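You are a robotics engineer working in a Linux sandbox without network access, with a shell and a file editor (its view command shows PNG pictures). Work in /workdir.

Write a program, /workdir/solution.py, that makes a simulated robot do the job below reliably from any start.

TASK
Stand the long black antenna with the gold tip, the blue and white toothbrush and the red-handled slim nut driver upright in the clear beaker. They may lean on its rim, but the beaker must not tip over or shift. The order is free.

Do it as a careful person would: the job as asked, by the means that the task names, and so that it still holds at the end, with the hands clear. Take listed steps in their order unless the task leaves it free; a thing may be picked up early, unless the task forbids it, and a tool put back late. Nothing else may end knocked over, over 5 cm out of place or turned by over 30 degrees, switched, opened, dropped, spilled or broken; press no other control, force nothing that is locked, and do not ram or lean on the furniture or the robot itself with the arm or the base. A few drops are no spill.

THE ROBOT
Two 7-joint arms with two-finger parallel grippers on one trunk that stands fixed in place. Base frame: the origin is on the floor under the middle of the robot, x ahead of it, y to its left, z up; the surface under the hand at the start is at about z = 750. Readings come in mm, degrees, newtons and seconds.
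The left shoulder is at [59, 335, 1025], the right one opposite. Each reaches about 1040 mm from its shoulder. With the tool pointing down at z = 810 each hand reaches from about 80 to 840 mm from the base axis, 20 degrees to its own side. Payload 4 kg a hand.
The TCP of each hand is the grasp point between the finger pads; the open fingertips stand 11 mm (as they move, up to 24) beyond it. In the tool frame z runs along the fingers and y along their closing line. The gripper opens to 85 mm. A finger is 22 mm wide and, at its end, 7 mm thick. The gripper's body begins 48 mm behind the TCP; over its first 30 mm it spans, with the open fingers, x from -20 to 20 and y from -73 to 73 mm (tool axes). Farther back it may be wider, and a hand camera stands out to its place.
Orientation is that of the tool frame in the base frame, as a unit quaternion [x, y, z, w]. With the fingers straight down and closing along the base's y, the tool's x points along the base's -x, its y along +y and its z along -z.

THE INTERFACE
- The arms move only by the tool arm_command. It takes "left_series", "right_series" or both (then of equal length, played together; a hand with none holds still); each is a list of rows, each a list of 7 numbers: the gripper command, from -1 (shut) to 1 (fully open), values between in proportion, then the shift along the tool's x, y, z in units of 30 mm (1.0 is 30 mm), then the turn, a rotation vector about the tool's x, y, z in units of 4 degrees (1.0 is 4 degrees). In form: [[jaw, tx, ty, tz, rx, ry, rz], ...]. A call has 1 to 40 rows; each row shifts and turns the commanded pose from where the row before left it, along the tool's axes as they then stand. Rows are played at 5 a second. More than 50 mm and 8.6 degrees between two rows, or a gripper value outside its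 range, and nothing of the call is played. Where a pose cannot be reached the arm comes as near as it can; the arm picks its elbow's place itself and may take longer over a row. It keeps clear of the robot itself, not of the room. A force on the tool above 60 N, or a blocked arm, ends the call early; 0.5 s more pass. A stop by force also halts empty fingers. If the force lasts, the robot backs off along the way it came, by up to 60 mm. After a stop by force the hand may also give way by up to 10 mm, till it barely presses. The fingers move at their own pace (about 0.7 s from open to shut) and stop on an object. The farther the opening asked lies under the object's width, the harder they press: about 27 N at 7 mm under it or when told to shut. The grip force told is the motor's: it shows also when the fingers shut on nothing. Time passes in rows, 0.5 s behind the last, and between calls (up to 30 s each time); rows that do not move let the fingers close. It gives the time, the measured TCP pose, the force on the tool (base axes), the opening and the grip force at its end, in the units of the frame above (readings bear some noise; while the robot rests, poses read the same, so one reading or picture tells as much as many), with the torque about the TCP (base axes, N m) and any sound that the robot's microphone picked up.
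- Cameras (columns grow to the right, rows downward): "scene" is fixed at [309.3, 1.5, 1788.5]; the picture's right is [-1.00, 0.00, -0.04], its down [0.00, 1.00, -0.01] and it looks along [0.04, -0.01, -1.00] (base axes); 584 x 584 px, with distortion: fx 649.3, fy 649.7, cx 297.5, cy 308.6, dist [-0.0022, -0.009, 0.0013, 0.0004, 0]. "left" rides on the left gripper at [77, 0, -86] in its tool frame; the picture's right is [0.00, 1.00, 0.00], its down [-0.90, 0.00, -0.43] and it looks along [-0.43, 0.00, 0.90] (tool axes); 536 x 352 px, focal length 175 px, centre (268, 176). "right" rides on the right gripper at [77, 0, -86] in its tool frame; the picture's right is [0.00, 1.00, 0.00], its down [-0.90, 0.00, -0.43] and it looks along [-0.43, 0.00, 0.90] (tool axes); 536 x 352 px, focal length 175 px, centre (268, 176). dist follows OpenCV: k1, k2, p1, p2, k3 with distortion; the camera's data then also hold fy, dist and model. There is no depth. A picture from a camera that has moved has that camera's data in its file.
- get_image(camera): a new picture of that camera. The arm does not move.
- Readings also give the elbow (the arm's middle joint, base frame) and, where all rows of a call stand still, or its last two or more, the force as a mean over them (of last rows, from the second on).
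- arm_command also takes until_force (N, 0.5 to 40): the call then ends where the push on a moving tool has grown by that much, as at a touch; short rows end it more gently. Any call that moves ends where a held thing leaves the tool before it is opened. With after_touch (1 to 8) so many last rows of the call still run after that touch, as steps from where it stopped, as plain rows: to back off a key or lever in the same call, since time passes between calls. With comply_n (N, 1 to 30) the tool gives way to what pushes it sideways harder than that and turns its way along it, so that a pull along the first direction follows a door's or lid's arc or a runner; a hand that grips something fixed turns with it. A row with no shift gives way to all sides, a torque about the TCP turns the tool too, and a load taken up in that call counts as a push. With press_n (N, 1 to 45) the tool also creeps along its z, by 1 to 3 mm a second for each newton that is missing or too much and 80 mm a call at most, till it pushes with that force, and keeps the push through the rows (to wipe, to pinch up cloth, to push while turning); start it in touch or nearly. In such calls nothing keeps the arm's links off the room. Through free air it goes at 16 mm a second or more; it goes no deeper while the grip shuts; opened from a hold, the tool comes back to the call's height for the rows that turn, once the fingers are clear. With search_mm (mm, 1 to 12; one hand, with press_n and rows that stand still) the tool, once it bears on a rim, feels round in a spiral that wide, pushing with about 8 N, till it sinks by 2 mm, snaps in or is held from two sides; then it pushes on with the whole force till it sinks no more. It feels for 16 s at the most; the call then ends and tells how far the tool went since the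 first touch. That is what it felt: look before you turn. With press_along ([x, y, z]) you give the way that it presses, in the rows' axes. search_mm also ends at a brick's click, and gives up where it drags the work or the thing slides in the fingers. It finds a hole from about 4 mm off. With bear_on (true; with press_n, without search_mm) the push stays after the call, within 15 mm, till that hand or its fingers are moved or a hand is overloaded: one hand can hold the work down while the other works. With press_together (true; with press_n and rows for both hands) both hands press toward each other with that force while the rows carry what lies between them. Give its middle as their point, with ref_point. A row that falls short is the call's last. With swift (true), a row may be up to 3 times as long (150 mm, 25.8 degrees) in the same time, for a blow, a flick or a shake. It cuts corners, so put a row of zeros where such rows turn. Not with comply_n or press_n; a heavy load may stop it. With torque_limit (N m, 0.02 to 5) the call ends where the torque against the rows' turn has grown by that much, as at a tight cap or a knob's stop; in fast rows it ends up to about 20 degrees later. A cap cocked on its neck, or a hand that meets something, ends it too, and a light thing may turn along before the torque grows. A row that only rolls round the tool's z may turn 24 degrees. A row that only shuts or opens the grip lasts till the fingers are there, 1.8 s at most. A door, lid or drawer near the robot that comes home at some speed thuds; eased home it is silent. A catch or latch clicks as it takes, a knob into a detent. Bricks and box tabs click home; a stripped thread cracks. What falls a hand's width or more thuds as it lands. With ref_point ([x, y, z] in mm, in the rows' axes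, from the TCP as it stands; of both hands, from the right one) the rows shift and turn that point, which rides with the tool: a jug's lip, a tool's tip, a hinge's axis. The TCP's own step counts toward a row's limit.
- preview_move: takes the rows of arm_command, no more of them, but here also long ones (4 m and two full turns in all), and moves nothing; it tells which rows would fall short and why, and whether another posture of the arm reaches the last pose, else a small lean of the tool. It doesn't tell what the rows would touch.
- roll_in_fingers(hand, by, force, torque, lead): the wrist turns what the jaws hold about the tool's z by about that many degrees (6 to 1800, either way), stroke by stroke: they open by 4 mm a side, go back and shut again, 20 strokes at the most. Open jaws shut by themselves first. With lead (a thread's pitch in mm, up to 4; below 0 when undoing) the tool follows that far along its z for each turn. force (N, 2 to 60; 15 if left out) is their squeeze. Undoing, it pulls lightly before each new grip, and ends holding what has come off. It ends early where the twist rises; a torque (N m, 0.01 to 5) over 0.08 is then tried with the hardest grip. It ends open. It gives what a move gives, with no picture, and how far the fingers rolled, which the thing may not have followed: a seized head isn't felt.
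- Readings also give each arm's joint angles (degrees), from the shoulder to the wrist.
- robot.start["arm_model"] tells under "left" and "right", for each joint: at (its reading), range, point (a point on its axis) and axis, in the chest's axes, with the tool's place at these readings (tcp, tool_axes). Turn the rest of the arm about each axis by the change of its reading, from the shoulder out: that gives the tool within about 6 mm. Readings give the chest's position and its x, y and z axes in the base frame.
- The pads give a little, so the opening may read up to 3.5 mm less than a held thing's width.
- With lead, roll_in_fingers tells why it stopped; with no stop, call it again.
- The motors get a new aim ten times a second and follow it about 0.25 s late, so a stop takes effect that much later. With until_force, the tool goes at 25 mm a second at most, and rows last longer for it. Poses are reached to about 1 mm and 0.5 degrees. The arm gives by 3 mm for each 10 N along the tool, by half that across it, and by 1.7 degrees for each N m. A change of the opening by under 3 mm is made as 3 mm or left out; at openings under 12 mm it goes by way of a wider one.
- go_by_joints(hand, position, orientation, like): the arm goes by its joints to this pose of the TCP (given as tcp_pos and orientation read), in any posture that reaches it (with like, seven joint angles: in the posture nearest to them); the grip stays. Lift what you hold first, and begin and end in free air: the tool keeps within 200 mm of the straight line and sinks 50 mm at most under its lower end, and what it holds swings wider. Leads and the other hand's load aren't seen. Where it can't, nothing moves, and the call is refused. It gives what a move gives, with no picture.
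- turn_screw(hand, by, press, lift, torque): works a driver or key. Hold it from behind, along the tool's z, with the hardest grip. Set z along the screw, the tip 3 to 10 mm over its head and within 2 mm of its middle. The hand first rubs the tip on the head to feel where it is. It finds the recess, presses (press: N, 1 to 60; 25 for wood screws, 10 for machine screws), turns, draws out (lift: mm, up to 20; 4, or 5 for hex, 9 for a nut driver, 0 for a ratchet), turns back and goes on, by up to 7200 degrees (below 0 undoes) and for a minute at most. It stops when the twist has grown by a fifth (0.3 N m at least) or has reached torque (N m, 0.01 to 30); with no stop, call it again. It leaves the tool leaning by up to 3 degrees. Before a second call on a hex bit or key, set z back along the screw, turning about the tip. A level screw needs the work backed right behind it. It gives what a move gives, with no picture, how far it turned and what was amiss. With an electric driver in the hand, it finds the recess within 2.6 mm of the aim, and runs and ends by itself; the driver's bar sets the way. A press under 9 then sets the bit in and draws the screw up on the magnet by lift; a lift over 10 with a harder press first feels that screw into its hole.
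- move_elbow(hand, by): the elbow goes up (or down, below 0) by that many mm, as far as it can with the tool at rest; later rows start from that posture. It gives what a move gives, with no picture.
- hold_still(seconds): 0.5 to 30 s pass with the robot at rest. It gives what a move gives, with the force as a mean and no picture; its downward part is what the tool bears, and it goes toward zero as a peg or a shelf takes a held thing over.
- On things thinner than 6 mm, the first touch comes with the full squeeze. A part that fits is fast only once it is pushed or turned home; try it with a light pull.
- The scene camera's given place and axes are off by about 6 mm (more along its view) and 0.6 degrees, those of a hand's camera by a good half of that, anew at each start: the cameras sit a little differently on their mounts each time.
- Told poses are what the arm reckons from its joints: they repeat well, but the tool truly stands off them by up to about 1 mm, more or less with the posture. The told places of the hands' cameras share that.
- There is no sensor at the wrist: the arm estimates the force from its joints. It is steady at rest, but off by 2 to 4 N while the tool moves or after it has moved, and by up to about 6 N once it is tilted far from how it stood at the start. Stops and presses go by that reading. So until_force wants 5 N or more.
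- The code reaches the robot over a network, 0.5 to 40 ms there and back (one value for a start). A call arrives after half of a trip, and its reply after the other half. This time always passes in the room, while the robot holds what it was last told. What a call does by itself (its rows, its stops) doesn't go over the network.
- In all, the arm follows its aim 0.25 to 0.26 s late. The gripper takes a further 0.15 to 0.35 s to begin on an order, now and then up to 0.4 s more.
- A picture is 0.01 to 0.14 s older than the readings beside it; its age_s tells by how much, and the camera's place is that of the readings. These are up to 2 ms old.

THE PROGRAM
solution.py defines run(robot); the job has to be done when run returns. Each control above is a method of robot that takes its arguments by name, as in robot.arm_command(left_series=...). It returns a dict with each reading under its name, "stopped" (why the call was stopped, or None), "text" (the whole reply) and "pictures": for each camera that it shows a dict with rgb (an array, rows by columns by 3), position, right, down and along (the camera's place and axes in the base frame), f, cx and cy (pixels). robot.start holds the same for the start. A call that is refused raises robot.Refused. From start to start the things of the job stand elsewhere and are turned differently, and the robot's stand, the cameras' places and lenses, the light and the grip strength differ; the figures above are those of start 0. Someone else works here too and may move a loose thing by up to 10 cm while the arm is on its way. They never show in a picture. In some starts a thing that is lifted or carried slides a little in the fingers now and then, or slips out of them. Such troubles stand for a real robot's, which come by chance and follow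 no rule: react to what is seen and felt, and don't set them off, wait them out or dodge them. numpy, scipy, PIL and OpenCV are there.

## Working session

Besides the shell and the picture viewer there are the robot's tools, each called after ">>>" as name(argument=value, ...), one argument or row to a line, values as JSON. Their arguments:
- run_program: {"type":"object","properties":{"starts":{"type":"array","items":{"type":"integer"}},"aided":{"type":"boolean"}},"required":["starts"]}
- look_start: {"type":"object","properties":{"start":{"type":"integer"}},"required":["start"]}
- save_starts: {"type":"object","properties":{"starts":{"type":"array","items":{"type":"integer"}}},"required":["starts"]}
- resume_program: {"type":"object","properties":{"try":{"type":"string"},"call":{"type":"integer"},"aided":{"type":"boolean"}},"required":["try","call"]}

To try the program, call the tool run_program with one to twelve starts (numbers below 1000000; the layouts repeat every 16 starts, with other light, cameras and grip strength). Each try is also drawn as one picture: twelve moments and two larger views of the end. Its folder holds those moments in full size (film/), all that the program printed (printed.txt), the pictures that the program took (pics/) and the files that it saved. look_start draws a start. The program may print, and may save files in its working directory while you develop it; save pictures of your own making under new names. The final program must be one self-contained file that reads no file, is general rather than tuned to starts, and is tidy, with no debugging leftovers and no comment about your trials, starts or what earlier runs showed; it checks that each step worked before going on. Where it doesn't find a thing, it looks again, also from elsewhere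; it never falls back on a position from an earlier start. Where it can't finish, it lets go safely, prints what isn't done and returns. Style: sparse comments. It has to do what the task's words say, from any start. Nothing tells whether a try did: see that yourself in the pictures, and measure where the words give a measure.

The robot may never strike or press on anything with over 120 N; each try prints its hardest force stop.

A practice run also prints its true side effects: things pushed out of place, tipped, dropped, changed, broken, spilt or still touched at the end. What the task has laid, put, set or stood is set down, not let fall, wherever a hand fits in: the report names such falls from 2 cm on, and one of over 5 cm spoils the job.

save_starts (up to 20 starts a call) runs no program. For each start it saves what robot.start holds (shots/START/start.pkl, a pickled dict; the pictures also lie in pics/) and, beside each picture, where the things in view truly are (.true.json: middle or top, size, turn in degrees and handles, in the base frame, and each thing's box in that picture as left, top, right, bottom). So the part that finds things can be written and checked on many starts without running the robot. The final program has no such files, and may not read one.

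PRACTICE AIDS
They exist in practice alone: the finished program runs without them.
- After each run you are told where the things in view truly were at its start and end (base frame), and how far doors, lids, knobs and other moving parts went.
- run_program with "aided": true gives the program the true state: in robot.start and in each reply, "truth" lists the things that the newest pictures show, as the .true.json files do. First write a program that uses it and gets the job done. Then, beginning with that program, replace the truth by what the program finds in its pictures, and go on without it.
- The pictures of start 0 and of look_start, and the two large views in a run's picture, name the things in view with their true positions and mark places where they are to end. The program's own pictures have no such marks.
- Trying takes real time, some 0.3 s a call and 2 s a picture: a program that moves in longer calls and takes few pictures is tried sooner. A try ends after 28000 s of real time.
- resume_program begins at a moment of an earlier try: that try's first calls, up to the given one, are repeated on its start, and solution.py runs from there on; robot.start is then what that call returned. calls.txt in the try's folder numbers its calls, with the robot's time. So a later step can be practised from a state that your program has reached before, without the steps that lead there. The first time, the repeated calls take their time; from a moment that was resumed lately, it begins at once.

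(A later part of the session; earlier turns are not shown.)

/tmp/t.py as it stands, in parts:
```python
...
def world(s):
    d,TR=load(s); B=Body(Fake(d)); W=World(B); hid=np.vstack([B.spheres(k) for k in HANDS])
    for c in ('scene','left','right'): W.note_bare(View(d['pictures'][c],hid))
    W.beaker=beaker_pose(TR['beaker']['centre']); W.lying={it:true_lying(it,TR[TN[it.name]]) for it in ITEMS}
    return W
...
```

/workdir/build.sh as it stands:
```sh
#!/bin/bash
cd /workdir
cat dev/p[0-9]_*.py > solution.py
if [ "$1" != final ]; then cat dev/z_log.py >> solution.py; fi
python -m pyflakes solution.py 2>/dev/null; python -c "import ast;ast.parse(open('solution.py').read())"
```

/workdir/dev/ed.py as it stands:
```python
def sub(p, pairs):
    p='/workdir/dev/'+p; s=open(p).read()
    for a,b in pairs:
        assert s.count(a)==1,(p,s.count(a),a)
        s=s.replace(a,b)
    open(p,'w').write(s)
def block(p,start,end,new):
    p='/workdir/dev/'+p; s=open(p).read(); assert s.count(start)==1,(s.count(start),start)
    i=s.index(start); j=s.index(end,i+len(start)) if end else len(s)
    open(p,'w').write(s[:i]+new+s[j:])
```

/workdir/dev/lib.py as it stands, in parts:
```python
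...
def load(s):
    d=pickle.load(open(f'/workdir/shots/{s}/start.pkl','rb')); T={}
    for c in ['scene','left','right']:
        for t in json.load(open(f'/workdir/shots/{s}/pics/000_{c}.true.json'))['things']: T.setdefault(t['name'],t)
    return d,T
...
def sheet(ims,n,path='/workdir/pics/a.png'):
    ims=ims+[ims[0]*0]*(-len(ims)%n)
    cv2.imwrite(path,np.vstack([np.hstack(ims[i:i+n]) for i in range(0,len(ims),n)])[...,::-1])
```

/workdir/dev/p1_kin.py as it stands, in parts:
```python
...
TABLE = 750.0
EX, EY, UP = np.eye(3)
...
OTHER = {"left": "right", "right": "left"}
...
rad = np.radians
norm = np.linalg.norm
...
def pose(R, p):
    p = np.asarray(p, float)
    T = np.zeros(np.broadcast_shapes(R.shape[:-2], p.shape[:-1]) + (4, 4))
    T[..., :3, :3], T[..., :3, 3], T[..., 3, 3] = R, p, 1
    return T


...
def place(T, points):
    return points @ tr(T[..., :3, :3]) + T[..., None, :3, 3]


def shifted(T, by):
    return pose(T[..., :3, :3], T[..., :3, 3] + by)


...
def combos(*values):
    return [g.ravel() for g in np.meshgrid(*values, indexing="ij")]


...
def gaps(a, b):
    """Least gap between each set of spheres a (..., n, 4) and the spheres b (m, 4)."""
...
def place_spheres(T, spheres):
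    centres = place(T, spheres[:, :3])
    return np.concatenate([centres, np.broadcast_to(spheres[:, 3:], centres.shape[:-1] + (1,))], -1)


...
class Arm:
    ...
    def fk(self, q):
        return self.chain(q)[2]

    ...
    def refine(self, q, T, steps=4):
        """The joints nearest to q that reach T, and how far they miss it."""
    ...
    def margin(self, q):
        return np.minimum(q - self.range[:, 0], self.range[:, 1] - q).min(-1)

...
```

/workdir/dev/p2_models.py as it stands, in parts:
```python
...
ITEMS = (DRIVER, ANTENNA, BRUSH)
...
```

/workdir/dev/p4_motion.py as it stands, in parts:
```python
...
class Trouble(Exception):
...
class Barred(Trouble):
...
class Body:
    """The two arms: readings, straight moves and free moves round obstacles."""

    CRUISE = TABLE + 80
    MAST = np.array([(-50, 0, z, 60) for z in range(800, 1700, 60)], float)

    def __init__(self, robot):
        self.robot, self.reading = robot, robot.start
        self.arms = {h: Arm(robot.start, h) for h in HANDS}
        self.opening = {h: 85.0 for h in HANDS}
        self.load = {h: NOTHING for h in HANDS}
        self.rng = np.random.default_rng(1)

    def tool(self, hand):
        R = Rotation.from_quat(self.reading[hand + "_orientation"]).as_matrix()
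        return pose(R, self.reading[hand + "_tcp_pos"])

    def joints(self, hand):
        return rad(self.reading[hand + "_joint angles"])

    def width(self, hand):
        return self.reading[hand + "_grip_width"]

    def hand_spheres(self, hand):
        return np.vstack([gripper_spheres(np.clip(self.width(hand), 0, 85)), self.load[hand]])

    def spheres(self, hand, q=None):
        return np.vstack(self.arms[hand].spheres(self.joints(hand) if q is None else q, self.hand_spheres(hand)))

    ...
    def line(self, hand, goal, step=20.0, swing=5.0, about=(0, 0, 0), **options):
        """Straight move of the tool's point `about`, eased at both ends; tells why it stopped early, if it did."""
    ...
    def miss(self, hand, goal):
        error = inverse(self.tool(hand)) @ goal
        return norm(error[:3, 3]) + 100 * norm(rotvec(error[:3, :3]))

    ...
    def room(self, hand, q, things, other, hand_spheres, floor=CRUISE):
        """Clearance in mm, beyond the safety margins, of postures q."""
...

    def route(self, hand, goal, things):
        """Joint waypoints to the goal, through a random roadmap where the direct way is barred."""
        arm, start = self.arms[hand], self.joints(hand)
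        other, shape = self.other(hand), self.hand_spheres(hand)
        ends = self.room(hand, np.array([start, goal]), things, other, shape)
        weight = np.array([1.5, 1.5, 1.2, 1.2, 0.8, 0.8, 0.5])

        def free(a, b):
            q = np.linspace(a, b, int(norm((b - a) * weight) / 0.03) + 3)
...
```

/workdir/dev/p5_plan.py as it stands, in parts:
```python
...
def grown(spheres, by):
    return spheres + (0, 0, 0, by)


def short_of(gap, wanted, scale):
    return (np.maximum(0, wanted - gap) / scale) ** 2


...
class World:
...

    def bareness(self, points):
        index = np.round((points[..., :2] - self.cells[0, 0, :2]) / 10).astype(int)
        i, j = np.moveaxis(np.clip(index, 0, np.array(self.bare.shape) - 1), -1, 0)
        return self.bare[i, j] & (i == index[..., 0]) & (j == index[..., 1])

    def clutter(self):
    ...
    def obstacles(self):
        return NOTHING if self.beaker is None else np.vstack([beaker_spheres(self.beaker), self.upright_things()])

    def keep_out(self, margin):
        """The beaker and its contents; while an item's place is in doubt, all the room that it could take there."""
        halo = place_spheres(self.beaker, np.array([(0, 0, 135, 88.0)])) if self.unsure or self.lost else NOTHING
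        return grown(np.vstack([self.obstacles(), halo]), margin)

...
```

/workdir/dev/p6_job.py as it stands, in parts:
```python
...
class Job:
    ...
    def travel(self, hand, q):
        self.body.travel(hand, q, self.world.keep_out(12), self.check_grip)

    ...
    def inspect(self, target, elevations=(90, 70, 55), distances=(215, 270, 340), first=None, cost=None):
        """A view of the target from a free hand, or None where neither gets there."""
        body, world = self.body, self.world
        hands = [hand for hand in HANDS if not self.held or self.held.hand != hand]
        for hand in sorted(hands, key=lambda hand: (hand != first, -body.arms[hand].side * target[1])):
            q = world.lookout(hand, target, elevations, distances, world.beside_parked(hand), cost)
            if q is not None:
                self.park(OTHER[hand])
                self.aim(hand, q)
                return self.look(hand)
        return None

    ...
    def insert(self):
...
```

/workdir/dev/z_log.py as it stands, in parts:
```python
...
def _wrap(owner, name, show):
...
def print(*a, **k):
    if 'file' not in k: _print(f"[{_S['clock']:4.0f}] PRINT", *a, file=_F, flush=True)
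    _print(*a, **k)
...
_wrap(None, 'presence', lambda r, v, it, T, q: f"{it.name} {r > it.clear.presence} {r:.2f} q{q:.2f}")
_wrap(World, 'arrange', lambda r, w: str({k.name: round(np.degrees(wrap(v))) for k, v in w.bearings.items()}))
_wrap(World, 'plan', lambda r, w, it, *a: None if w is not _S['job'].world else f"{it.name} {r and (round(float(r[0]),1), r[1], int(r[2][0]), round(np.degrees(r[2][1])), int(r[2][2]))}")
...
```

```bash
cd /workdir && cat > /tmp/c2.py <<'E'
import sys
__name__='x'
exec(open('/tmp/t.py').read())
TH={t.name:t for t in ITEMS}
cases=pickle.load(open(f'/tmp/c1_{sys.argv[1]}.pkl','rb'))
ims=[];stats=[]
for s,nm,h,hold,q0,q1,standing,lying,_ in cases:
    W=world(s); B=W.body; it=TH[nm]; arm=B.arms[h]
    B.reading=dict(B.reading)
    W.standing={TH[k]:v for k,v in standing.items()}; W.lying={TH[k]:v for k,v in lying.items()}
    B.reading[h+'_joint angles']=np.degrees(q0); B.reading[OTHER[h]+'_joint angles']=np.degrees(W.parked[OTHER[h]]); B.reading[h+'_grip_width']=8
    B.load[h]=grown(place_spheres(hold,it.spheres[::2]),3)
    # as after the real search: the table has been seen from above, without the arms
    d,_=load(s)
    W.bare|=(W.cells[...,0]>260)&(W.cells[...,0]<600)&(W.cells[...,1]>-280)&(W.cells[...,1]<330)&(gaps(np.concatenate([W.cells,0*W.cells[...,:1]],-1)[...,None,:],W.obstacles())>10)
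    t=time.time()
    try: wp=B.route(h,q1,W.keep_out(12),*([W.drop_risk(B.load[h])] if hasattr(W,'drop_risk') else []))
    except Trouble: print(s,nm,'NO WAY'); continue
    t=time.time()-t
    Q=np.vstack([np.linspace(a,b,int(np.abs(b-a).max()/0.02)+2) for a,b in zip([q0]+wp,wp)])
    P=place(arm.fk(Q)@hold,it.spheres[:,:3]); mid=P.mean(1)
    db=norm(P[...,:2]-W.beaker[:2,3],axis=-1).min(1)
    st=(np.mean(db<70),np.mean(db<120),1-W.bareness(P).mean(),mid[:,2].max()-TABLE,norm(np.diff(mid,axis=0),axis=1).sum(),len(Q)*0.02,len(wp),t)
    stats.append(st)
    im=cv2.resize(np.where(W.bare[:60,30:170,None],np.uint8([200,160,90]),np.uint8([70,70,70])),None,fx=2,fy=2,interpolation=0)
    px=lambda p:(int((p[1]+650)/5),int((p[0]-220)/5)+30)
    im=cv2.copyMakeBorder(im,30,0,0,0,0)
    cv2.circle(im,px(W.beaker[:3,3]),7,(0,0,255),1)
    for k in range(0,len(P),6): cv2.line(im,px(P[k,0]),px(P[k,-1]),(255,255,255),1)
    for a,b in zip(mid,mid[1:]): cv2.line(im,px(a),px(b),(255,0,0),1)
    cv2.putText(im,f'{s} {nm[:3]} {h[0]} z{st[3]:.0f}',(2,10),0,.35,(255,255,0),1); ims.append(im)
a=np.array(stats); print('over beaker, near beaker, over clutter, height, length, joint way, legs, cpu\n mean',a.mean(0),'\n max ',a.max(0))
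sheet(ims,6,f'/workdir/pics/c_{sys.argv[1]}.png')
E
(OMP_NUM_THREADS=1 python /tmp/c2.py a & OMP_NUM_THREADS=1 python /tmp/c2.py b; wait); python -c "
import cv2,numpy as np
cv2.imwrite('pics/a.png',np.vstack([cv2.imread('pics/c_a.png'),cv2.imread('pics/c_b.png')]))"
```

```text
over beaker, near beaker, over clutter, height, length, joint way, legs, cpu
 mean [  0.08   0.36   0.06 223.49 578.3    2.33   2.79   0.3 ] 
 max  [   0.66    1.      0.52  386.39 1249.3     4.06    4.      1.01]
over beaker, near beaker, over clutter, height, length, joint way, legs, cpu
 mean [  0.1    0.37   0.07 213.99 526.25   2.3    2.88   0.33] 
 max  [   0.63    1.      0.6   245.29 1150.28    3.3     3.      1.15]
```

View /workdir/pics/a.png

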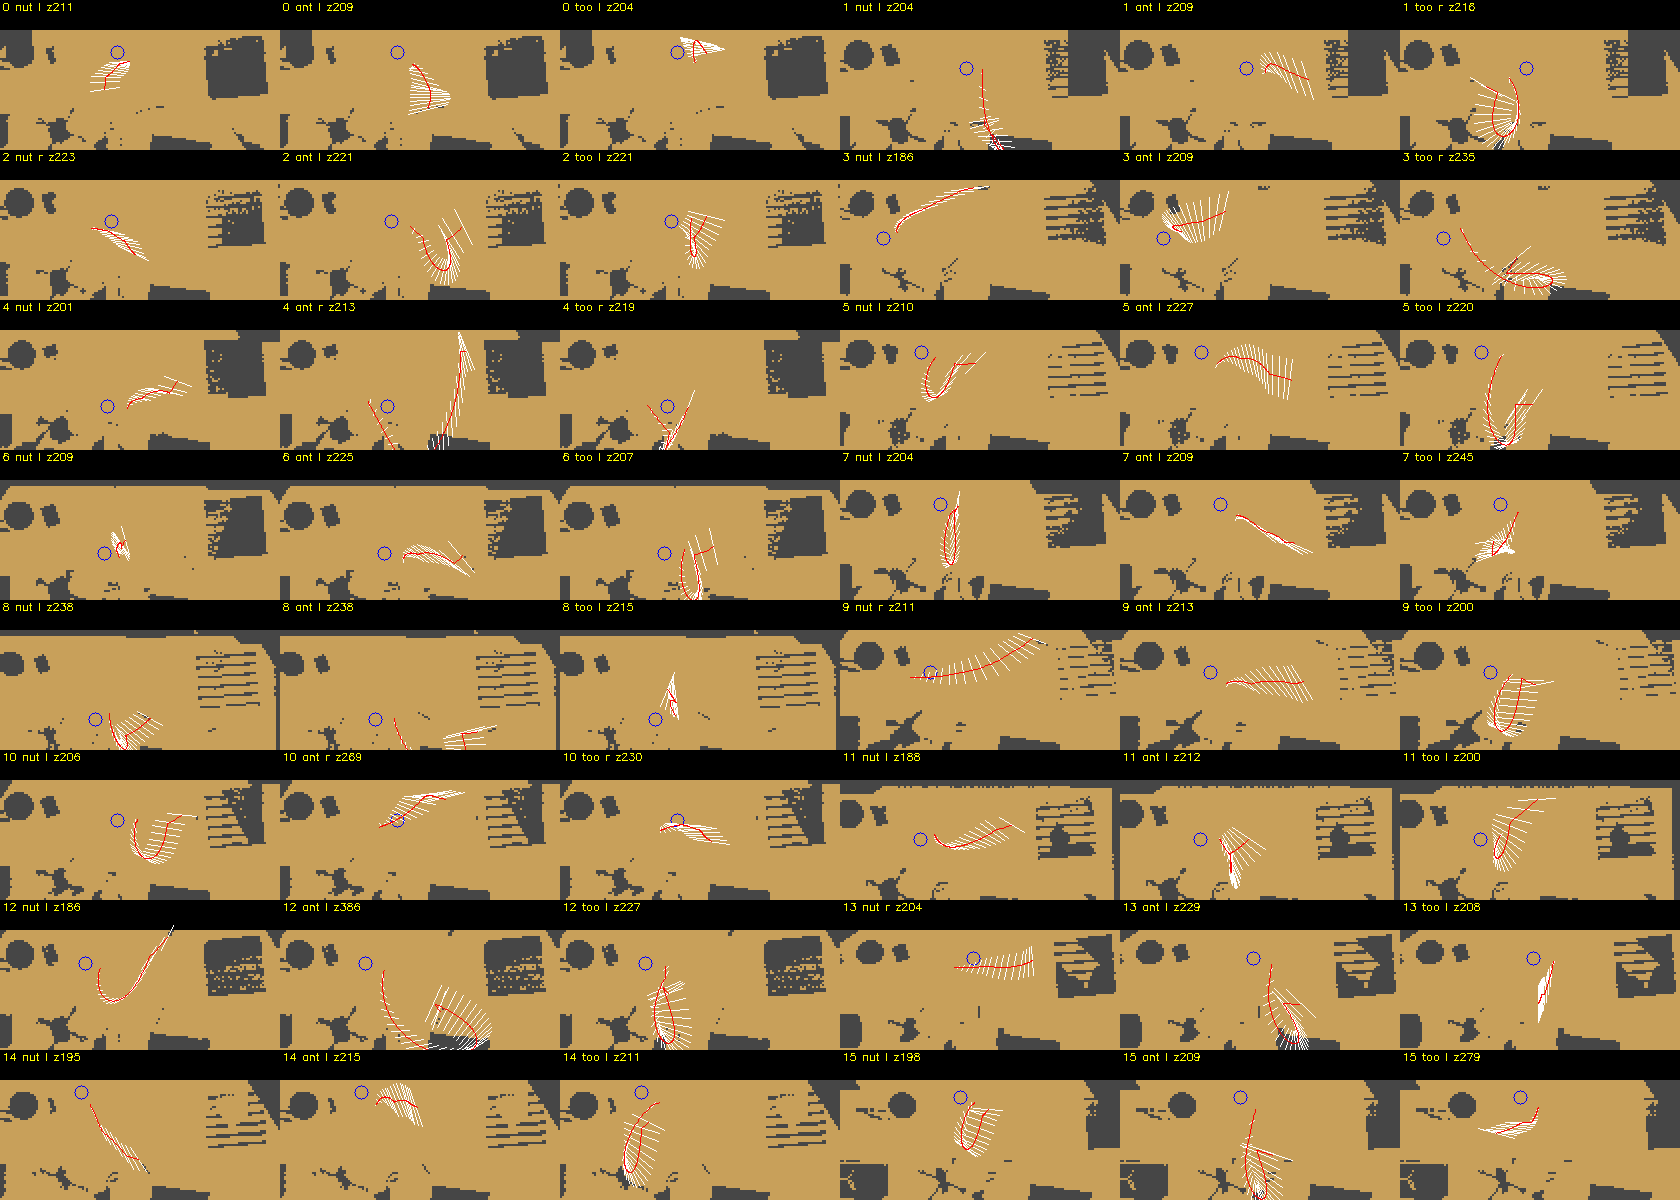

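```bash
cd /workdir && python - <<'E'
exec(open('dev/ed.py').read())
block('p4_motion.py','    def route(self, hand, goal, things):',None,'''    def waypoints(self, hand, goal, spread, risk):
        """Random postures about the direct way to the goal; with a load, drawn toward the line between its ends."""
        arm, start = self.arms[hand], self.joints(hand)
        t = np.clip(self.rng.uniform(-0.15, 1.15, (500, 1)), 0, 1)
        nodes = start + t * (goal - start) + self.rng.normal(0, spread, (500, 7)) * self.rng.uniform(0.3, 1, (500, 1))
        if risk:
            a, b = arm.fk(start)[:3, 3], arm.fk(goal)[:3, 3]
            tips = a + t * (b - a) + self.rng.normal(20 * UP, np.array([500, 500, 150]) * spread, (500, 3))
            nodes = arm.refine(nodes, pose(arm.fk(nodes)[:, :3, :3], tips))[0]
        return nodes[arm.margin(nodes) > rad(5)]

    def escapes(self, hand, q):
        arm = self.arms[hand]
        back, up = (v[1:, None] for v in combos([0, 50, 110], [0, 50, 110]))
        T = arm.fk(q)
        nodes = arm.refine(np.tile(q, (len(up), 1)), shifted(T, up * UP - back * T[:3, 2]))[0]
        return nodes[arm.margin(nodes) > rad(3)]

    def leg_costs(self, hand, nodes, risk):
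        i, j = np.triu_indices(len(nodes), 1)
        tools = self.arms[hand].fk(np.linspace(nodes[i], nodes[j], 6 if risk else 2, axis=1))
        way = norm(np.diff(tools[..., :3, 3], axis=1), axis=-1).sum(1)
        cost = np.zeros((len(nodes), len(nodes)))
        cost[i, j] = norm((nodes[i] - nodes[j]) * self.WEIGHT, axis=1) + way / 300 + 0.1
        if risk:
            cost[i, j] *= 1 + risk(tools) @ (0.1, 0.2, 0.2, 0.2, 0.2, 0.1)
        return cost + cost.T

    def route(self, hand, goal, things, risk=None, refused=()):
        """Joint waypoints to the goal: direct where the hand is empty and the way free, else by a random roadmap."""
        start, other, shape = self.joints(hand), self.other(hand), self.hand_spheres(hand)
        ends = np.minimum(self.room(hand, np.array([start, goal]), things, other, shape), 12)

        def free(a, b):
            q = np.linspace(a, b, int(norm((b - a) * self.WEIGHT) / 0.03) + 3)
            near = np.stack([norm((q - end) * self.WEIGHT, axis=1) for end in (start, goal)], 1)
            need = np.minimum(12, (ends - 1 + 60 * near).min(1))
            return all(norm(q - bad, axis=1).min() > radius for bad, radius in refused) and all(
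                (self.room(hand, q[k::4], things, other, shape) >= need[k::4]).all() for k in (2, 0, 1, 3) if k < len(q))

        if not risk and free(start, goal):
            return [goal]
        for spread in (0.2, 0.45, 0.8, 0.3, 0.6):
            nodes = self.waypoints(hand, goal, spread, risk)
            nodes = nodes[self.room(hand, nodes, things, other, shape) > 20][:150]
            nodes = np.vstack([start, goal, self.escapes(hand, start), self.escapes(hand, goal), nodes])
            cost, checked = self.leg_costs(hand, nodes, risk), set()
            for _ in range(250):
                length, before = dijkstra(cost, indices=0, return_predecessors=True)
                if not np.isfinite(length[1]):
                    break
                path = [1]
                while path[0] != 0:
                    path.insert(0, before[path[0]])
                for a, b in zip(path, path[1:]):
                    if (a, b) not in checked and not free(nodes[a], nodes[b]):
                        cost[a, b] = cost[b, a] = 0
                        cost[[a, b]] *= 1.01
                        break
                    checked.add((a, b))
                else:
                    return list(nodes[path[1:]])
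        raise Barred(f"no free way for the {hand} arm")

    def follow(self, hand, route, check):
        """Goes along the waypoints in short legs; gives the middle and reach of a leg that was refused, if any."""
        for waypoint in route:
            start = self.joints(hand)
            legs = int(np.ceil(np.abs((waypoint - start) * [1.3, 1.3, 1.3, 1.3, 1, 1, 0.6]).max() / rad(40) + 1e-6))
            for q in np.linspace(start, waypoint, legs + 1)[1:]:
                T = self.arms[hand].fk(q)
                try:
                    self.reading = self.robot.go_by_joints(
                        hand=hand, position=T[:3, 3].tolist(), like=np.degrees(q).tolist(),
                        orientation=Rotation.from_matrix(T[:3, :3]).as_quat().tolist())
                except self.robot.Refused:
                    return (q + self.joints(hand)) / 2, 0.35 * norm(q - self.joints(hand))
                check()
                if self.reading["stopped"] or self.miss(hand, T) > 15:
                    raise Trouble(f"the {hand} arm stopped on its way: {self.reading['stopped']}")
        return None

    def travel(self, hand, goal, things, risk, check):
        refused = []
        while leg := self.follow(hand, self.route(hand, goal, things, risk, refused), check):
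            refused.append(leg)
            if len(refused) > 3:
                raise Trouble(f"the {hand} arm refuses the way")
''')
sub('p4_motion.py',[('''    CRUISE = TABLE + 80
''','''    CRUISE = TABLE + 80
    WEIGHT = np.array([1.5, 1.5, 1.2, 1.2, 0.8, 0.8, 0.5])
''')])
sub('p5_plan.py',[('''    def bareness(self, points):
        index = np.round((points[..., :2] - self.cells[0, 0, :2]) / 10).astype(int)
        i, j = np.moveaxis(np.clip(index, 0, np.array(self.bare.shape) - 1), -1, 0)
        return self.bare[i, j] & (i == index[..., 0]) & (j == index[..., 1])
''','''    def bareness(self, points, cells=1):
        """The share of bare table in a square of so many cells under each point."""
        share = cv2.blur(self.bare.astype(np.float32), (cells, cells), borderType=cv2.BORDER_CONSTANT)
        index = np.round((points[..., :2] - self.cells[0, 0, :2]) / 10).astype(int)
        i, j = np.moveaxis(np.clip(index, 0, np.array(share.shape) - 1), -1, 0)
        return share[i, j] * ((i == index[..., 0]) & (j == index[..., 1]))

    def drop_risk(self, load):
        """A load is carried low, over bare table within reach, and not over the beaker: the cost of tool poses."""
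        def risk(tools):
            points = place(tools, load[[0, len(load) // 2, -1], :3])
            middle, beside = points[..., 1, :], norm(points[..., :2] - self.beaker[:2, 3], axis=-1).min(-1)
            return (short_of(beside, 190, 55) + 4 * (1 - self.bareness(points, 13).mean(-1))
                    + short_of(TABLE - middle[..., 2], -170, 100) + short_of(-norm(middle[..., :2], axis=-1), -650, 100))
        return risk if len(load) else None
''')])
sub('p6_job.py',[("        self.body.travel(hand, q, self.world.keep_out(12), self.check_grip)",
"        body, world = self.body, self.world\n        body.travel(hand, q, world.keep_out(12), world.drop_risk(body.load[hand]), self.check_grip)")])
E
(OMP_NUM_THREADS=1 python /tmp/c2.py a & OMP_NUM_THREADS=1 python /tmp/c2.py b; wait); python -c "
import cv2,numpy as np
cv2.imwrite('pics/a.png',np.vstack([cv2.imread('pics/c_a.png'),cv2.imread('pics/c_b.png')]))"
```

```text
over beaker, near beaker, over clutter, height, length, joint way, legs, cpu
 mean [  0.     0.05   0.   209.34 570.41   2.61   3.67   0.3 ] 
 max  [  0.     0.12   0.02 244.87 963.67   4.2    6.     0.38]
over beaker, near beaker, over clutter, height, length, joint way, legs, cpu
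 mean [  0.     0.07   0.   206.47 509.65   2.55   3.92   0.32] 
 max  [  0.02   0.29   0.04 228.1  908.41   3.64   5.     0.51]
```

View /workdir/pics/a.png

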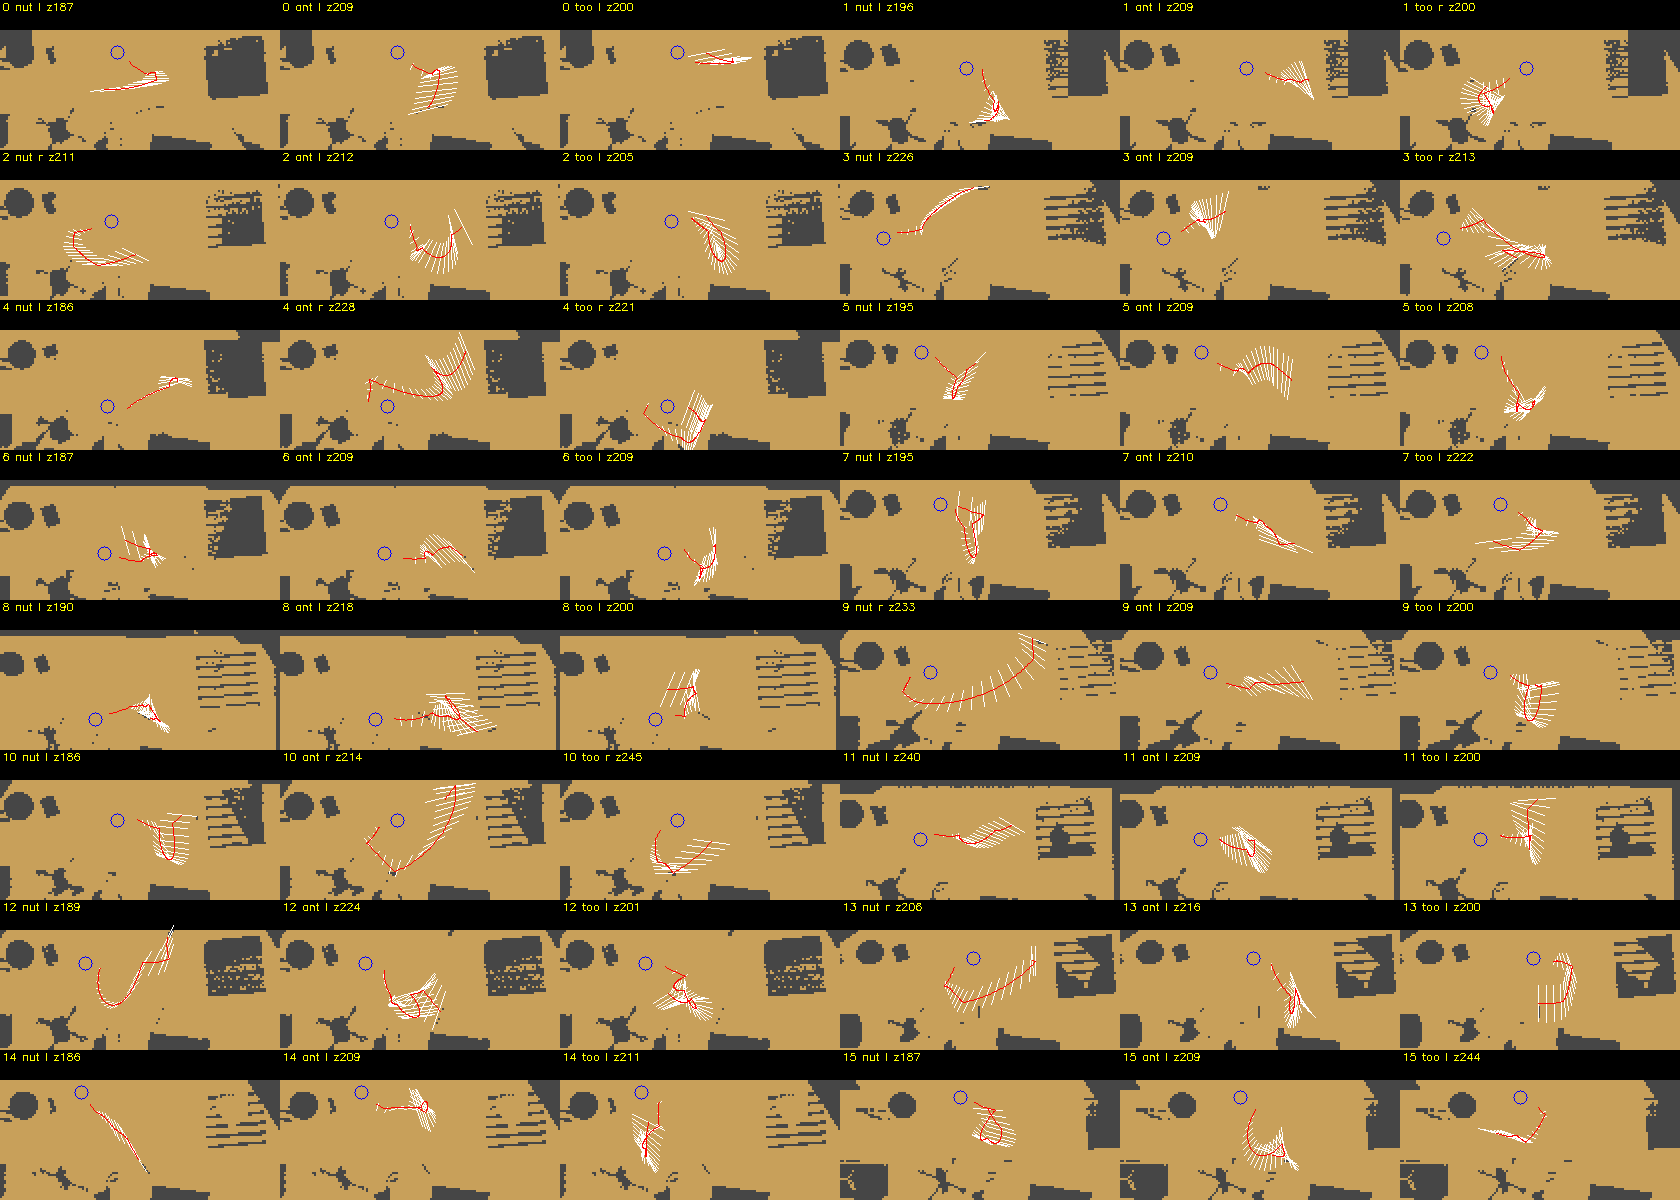

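```bash
cd /workdir && python - <<'E'
exec(open('dev/ed.py').read())
sub('z_log.py',[("_wrap(World, 'arrange'","_wrap(Body, 'follow', lambda r, b, h, route, c: None if r is None else f'REFUSED {h} {np.degrees(r[0])} tool{b.tool(h)[:3,3]}')\n_wrap(World, 'arrange'")])
E
./build.sh
```

```text
(no output)
```

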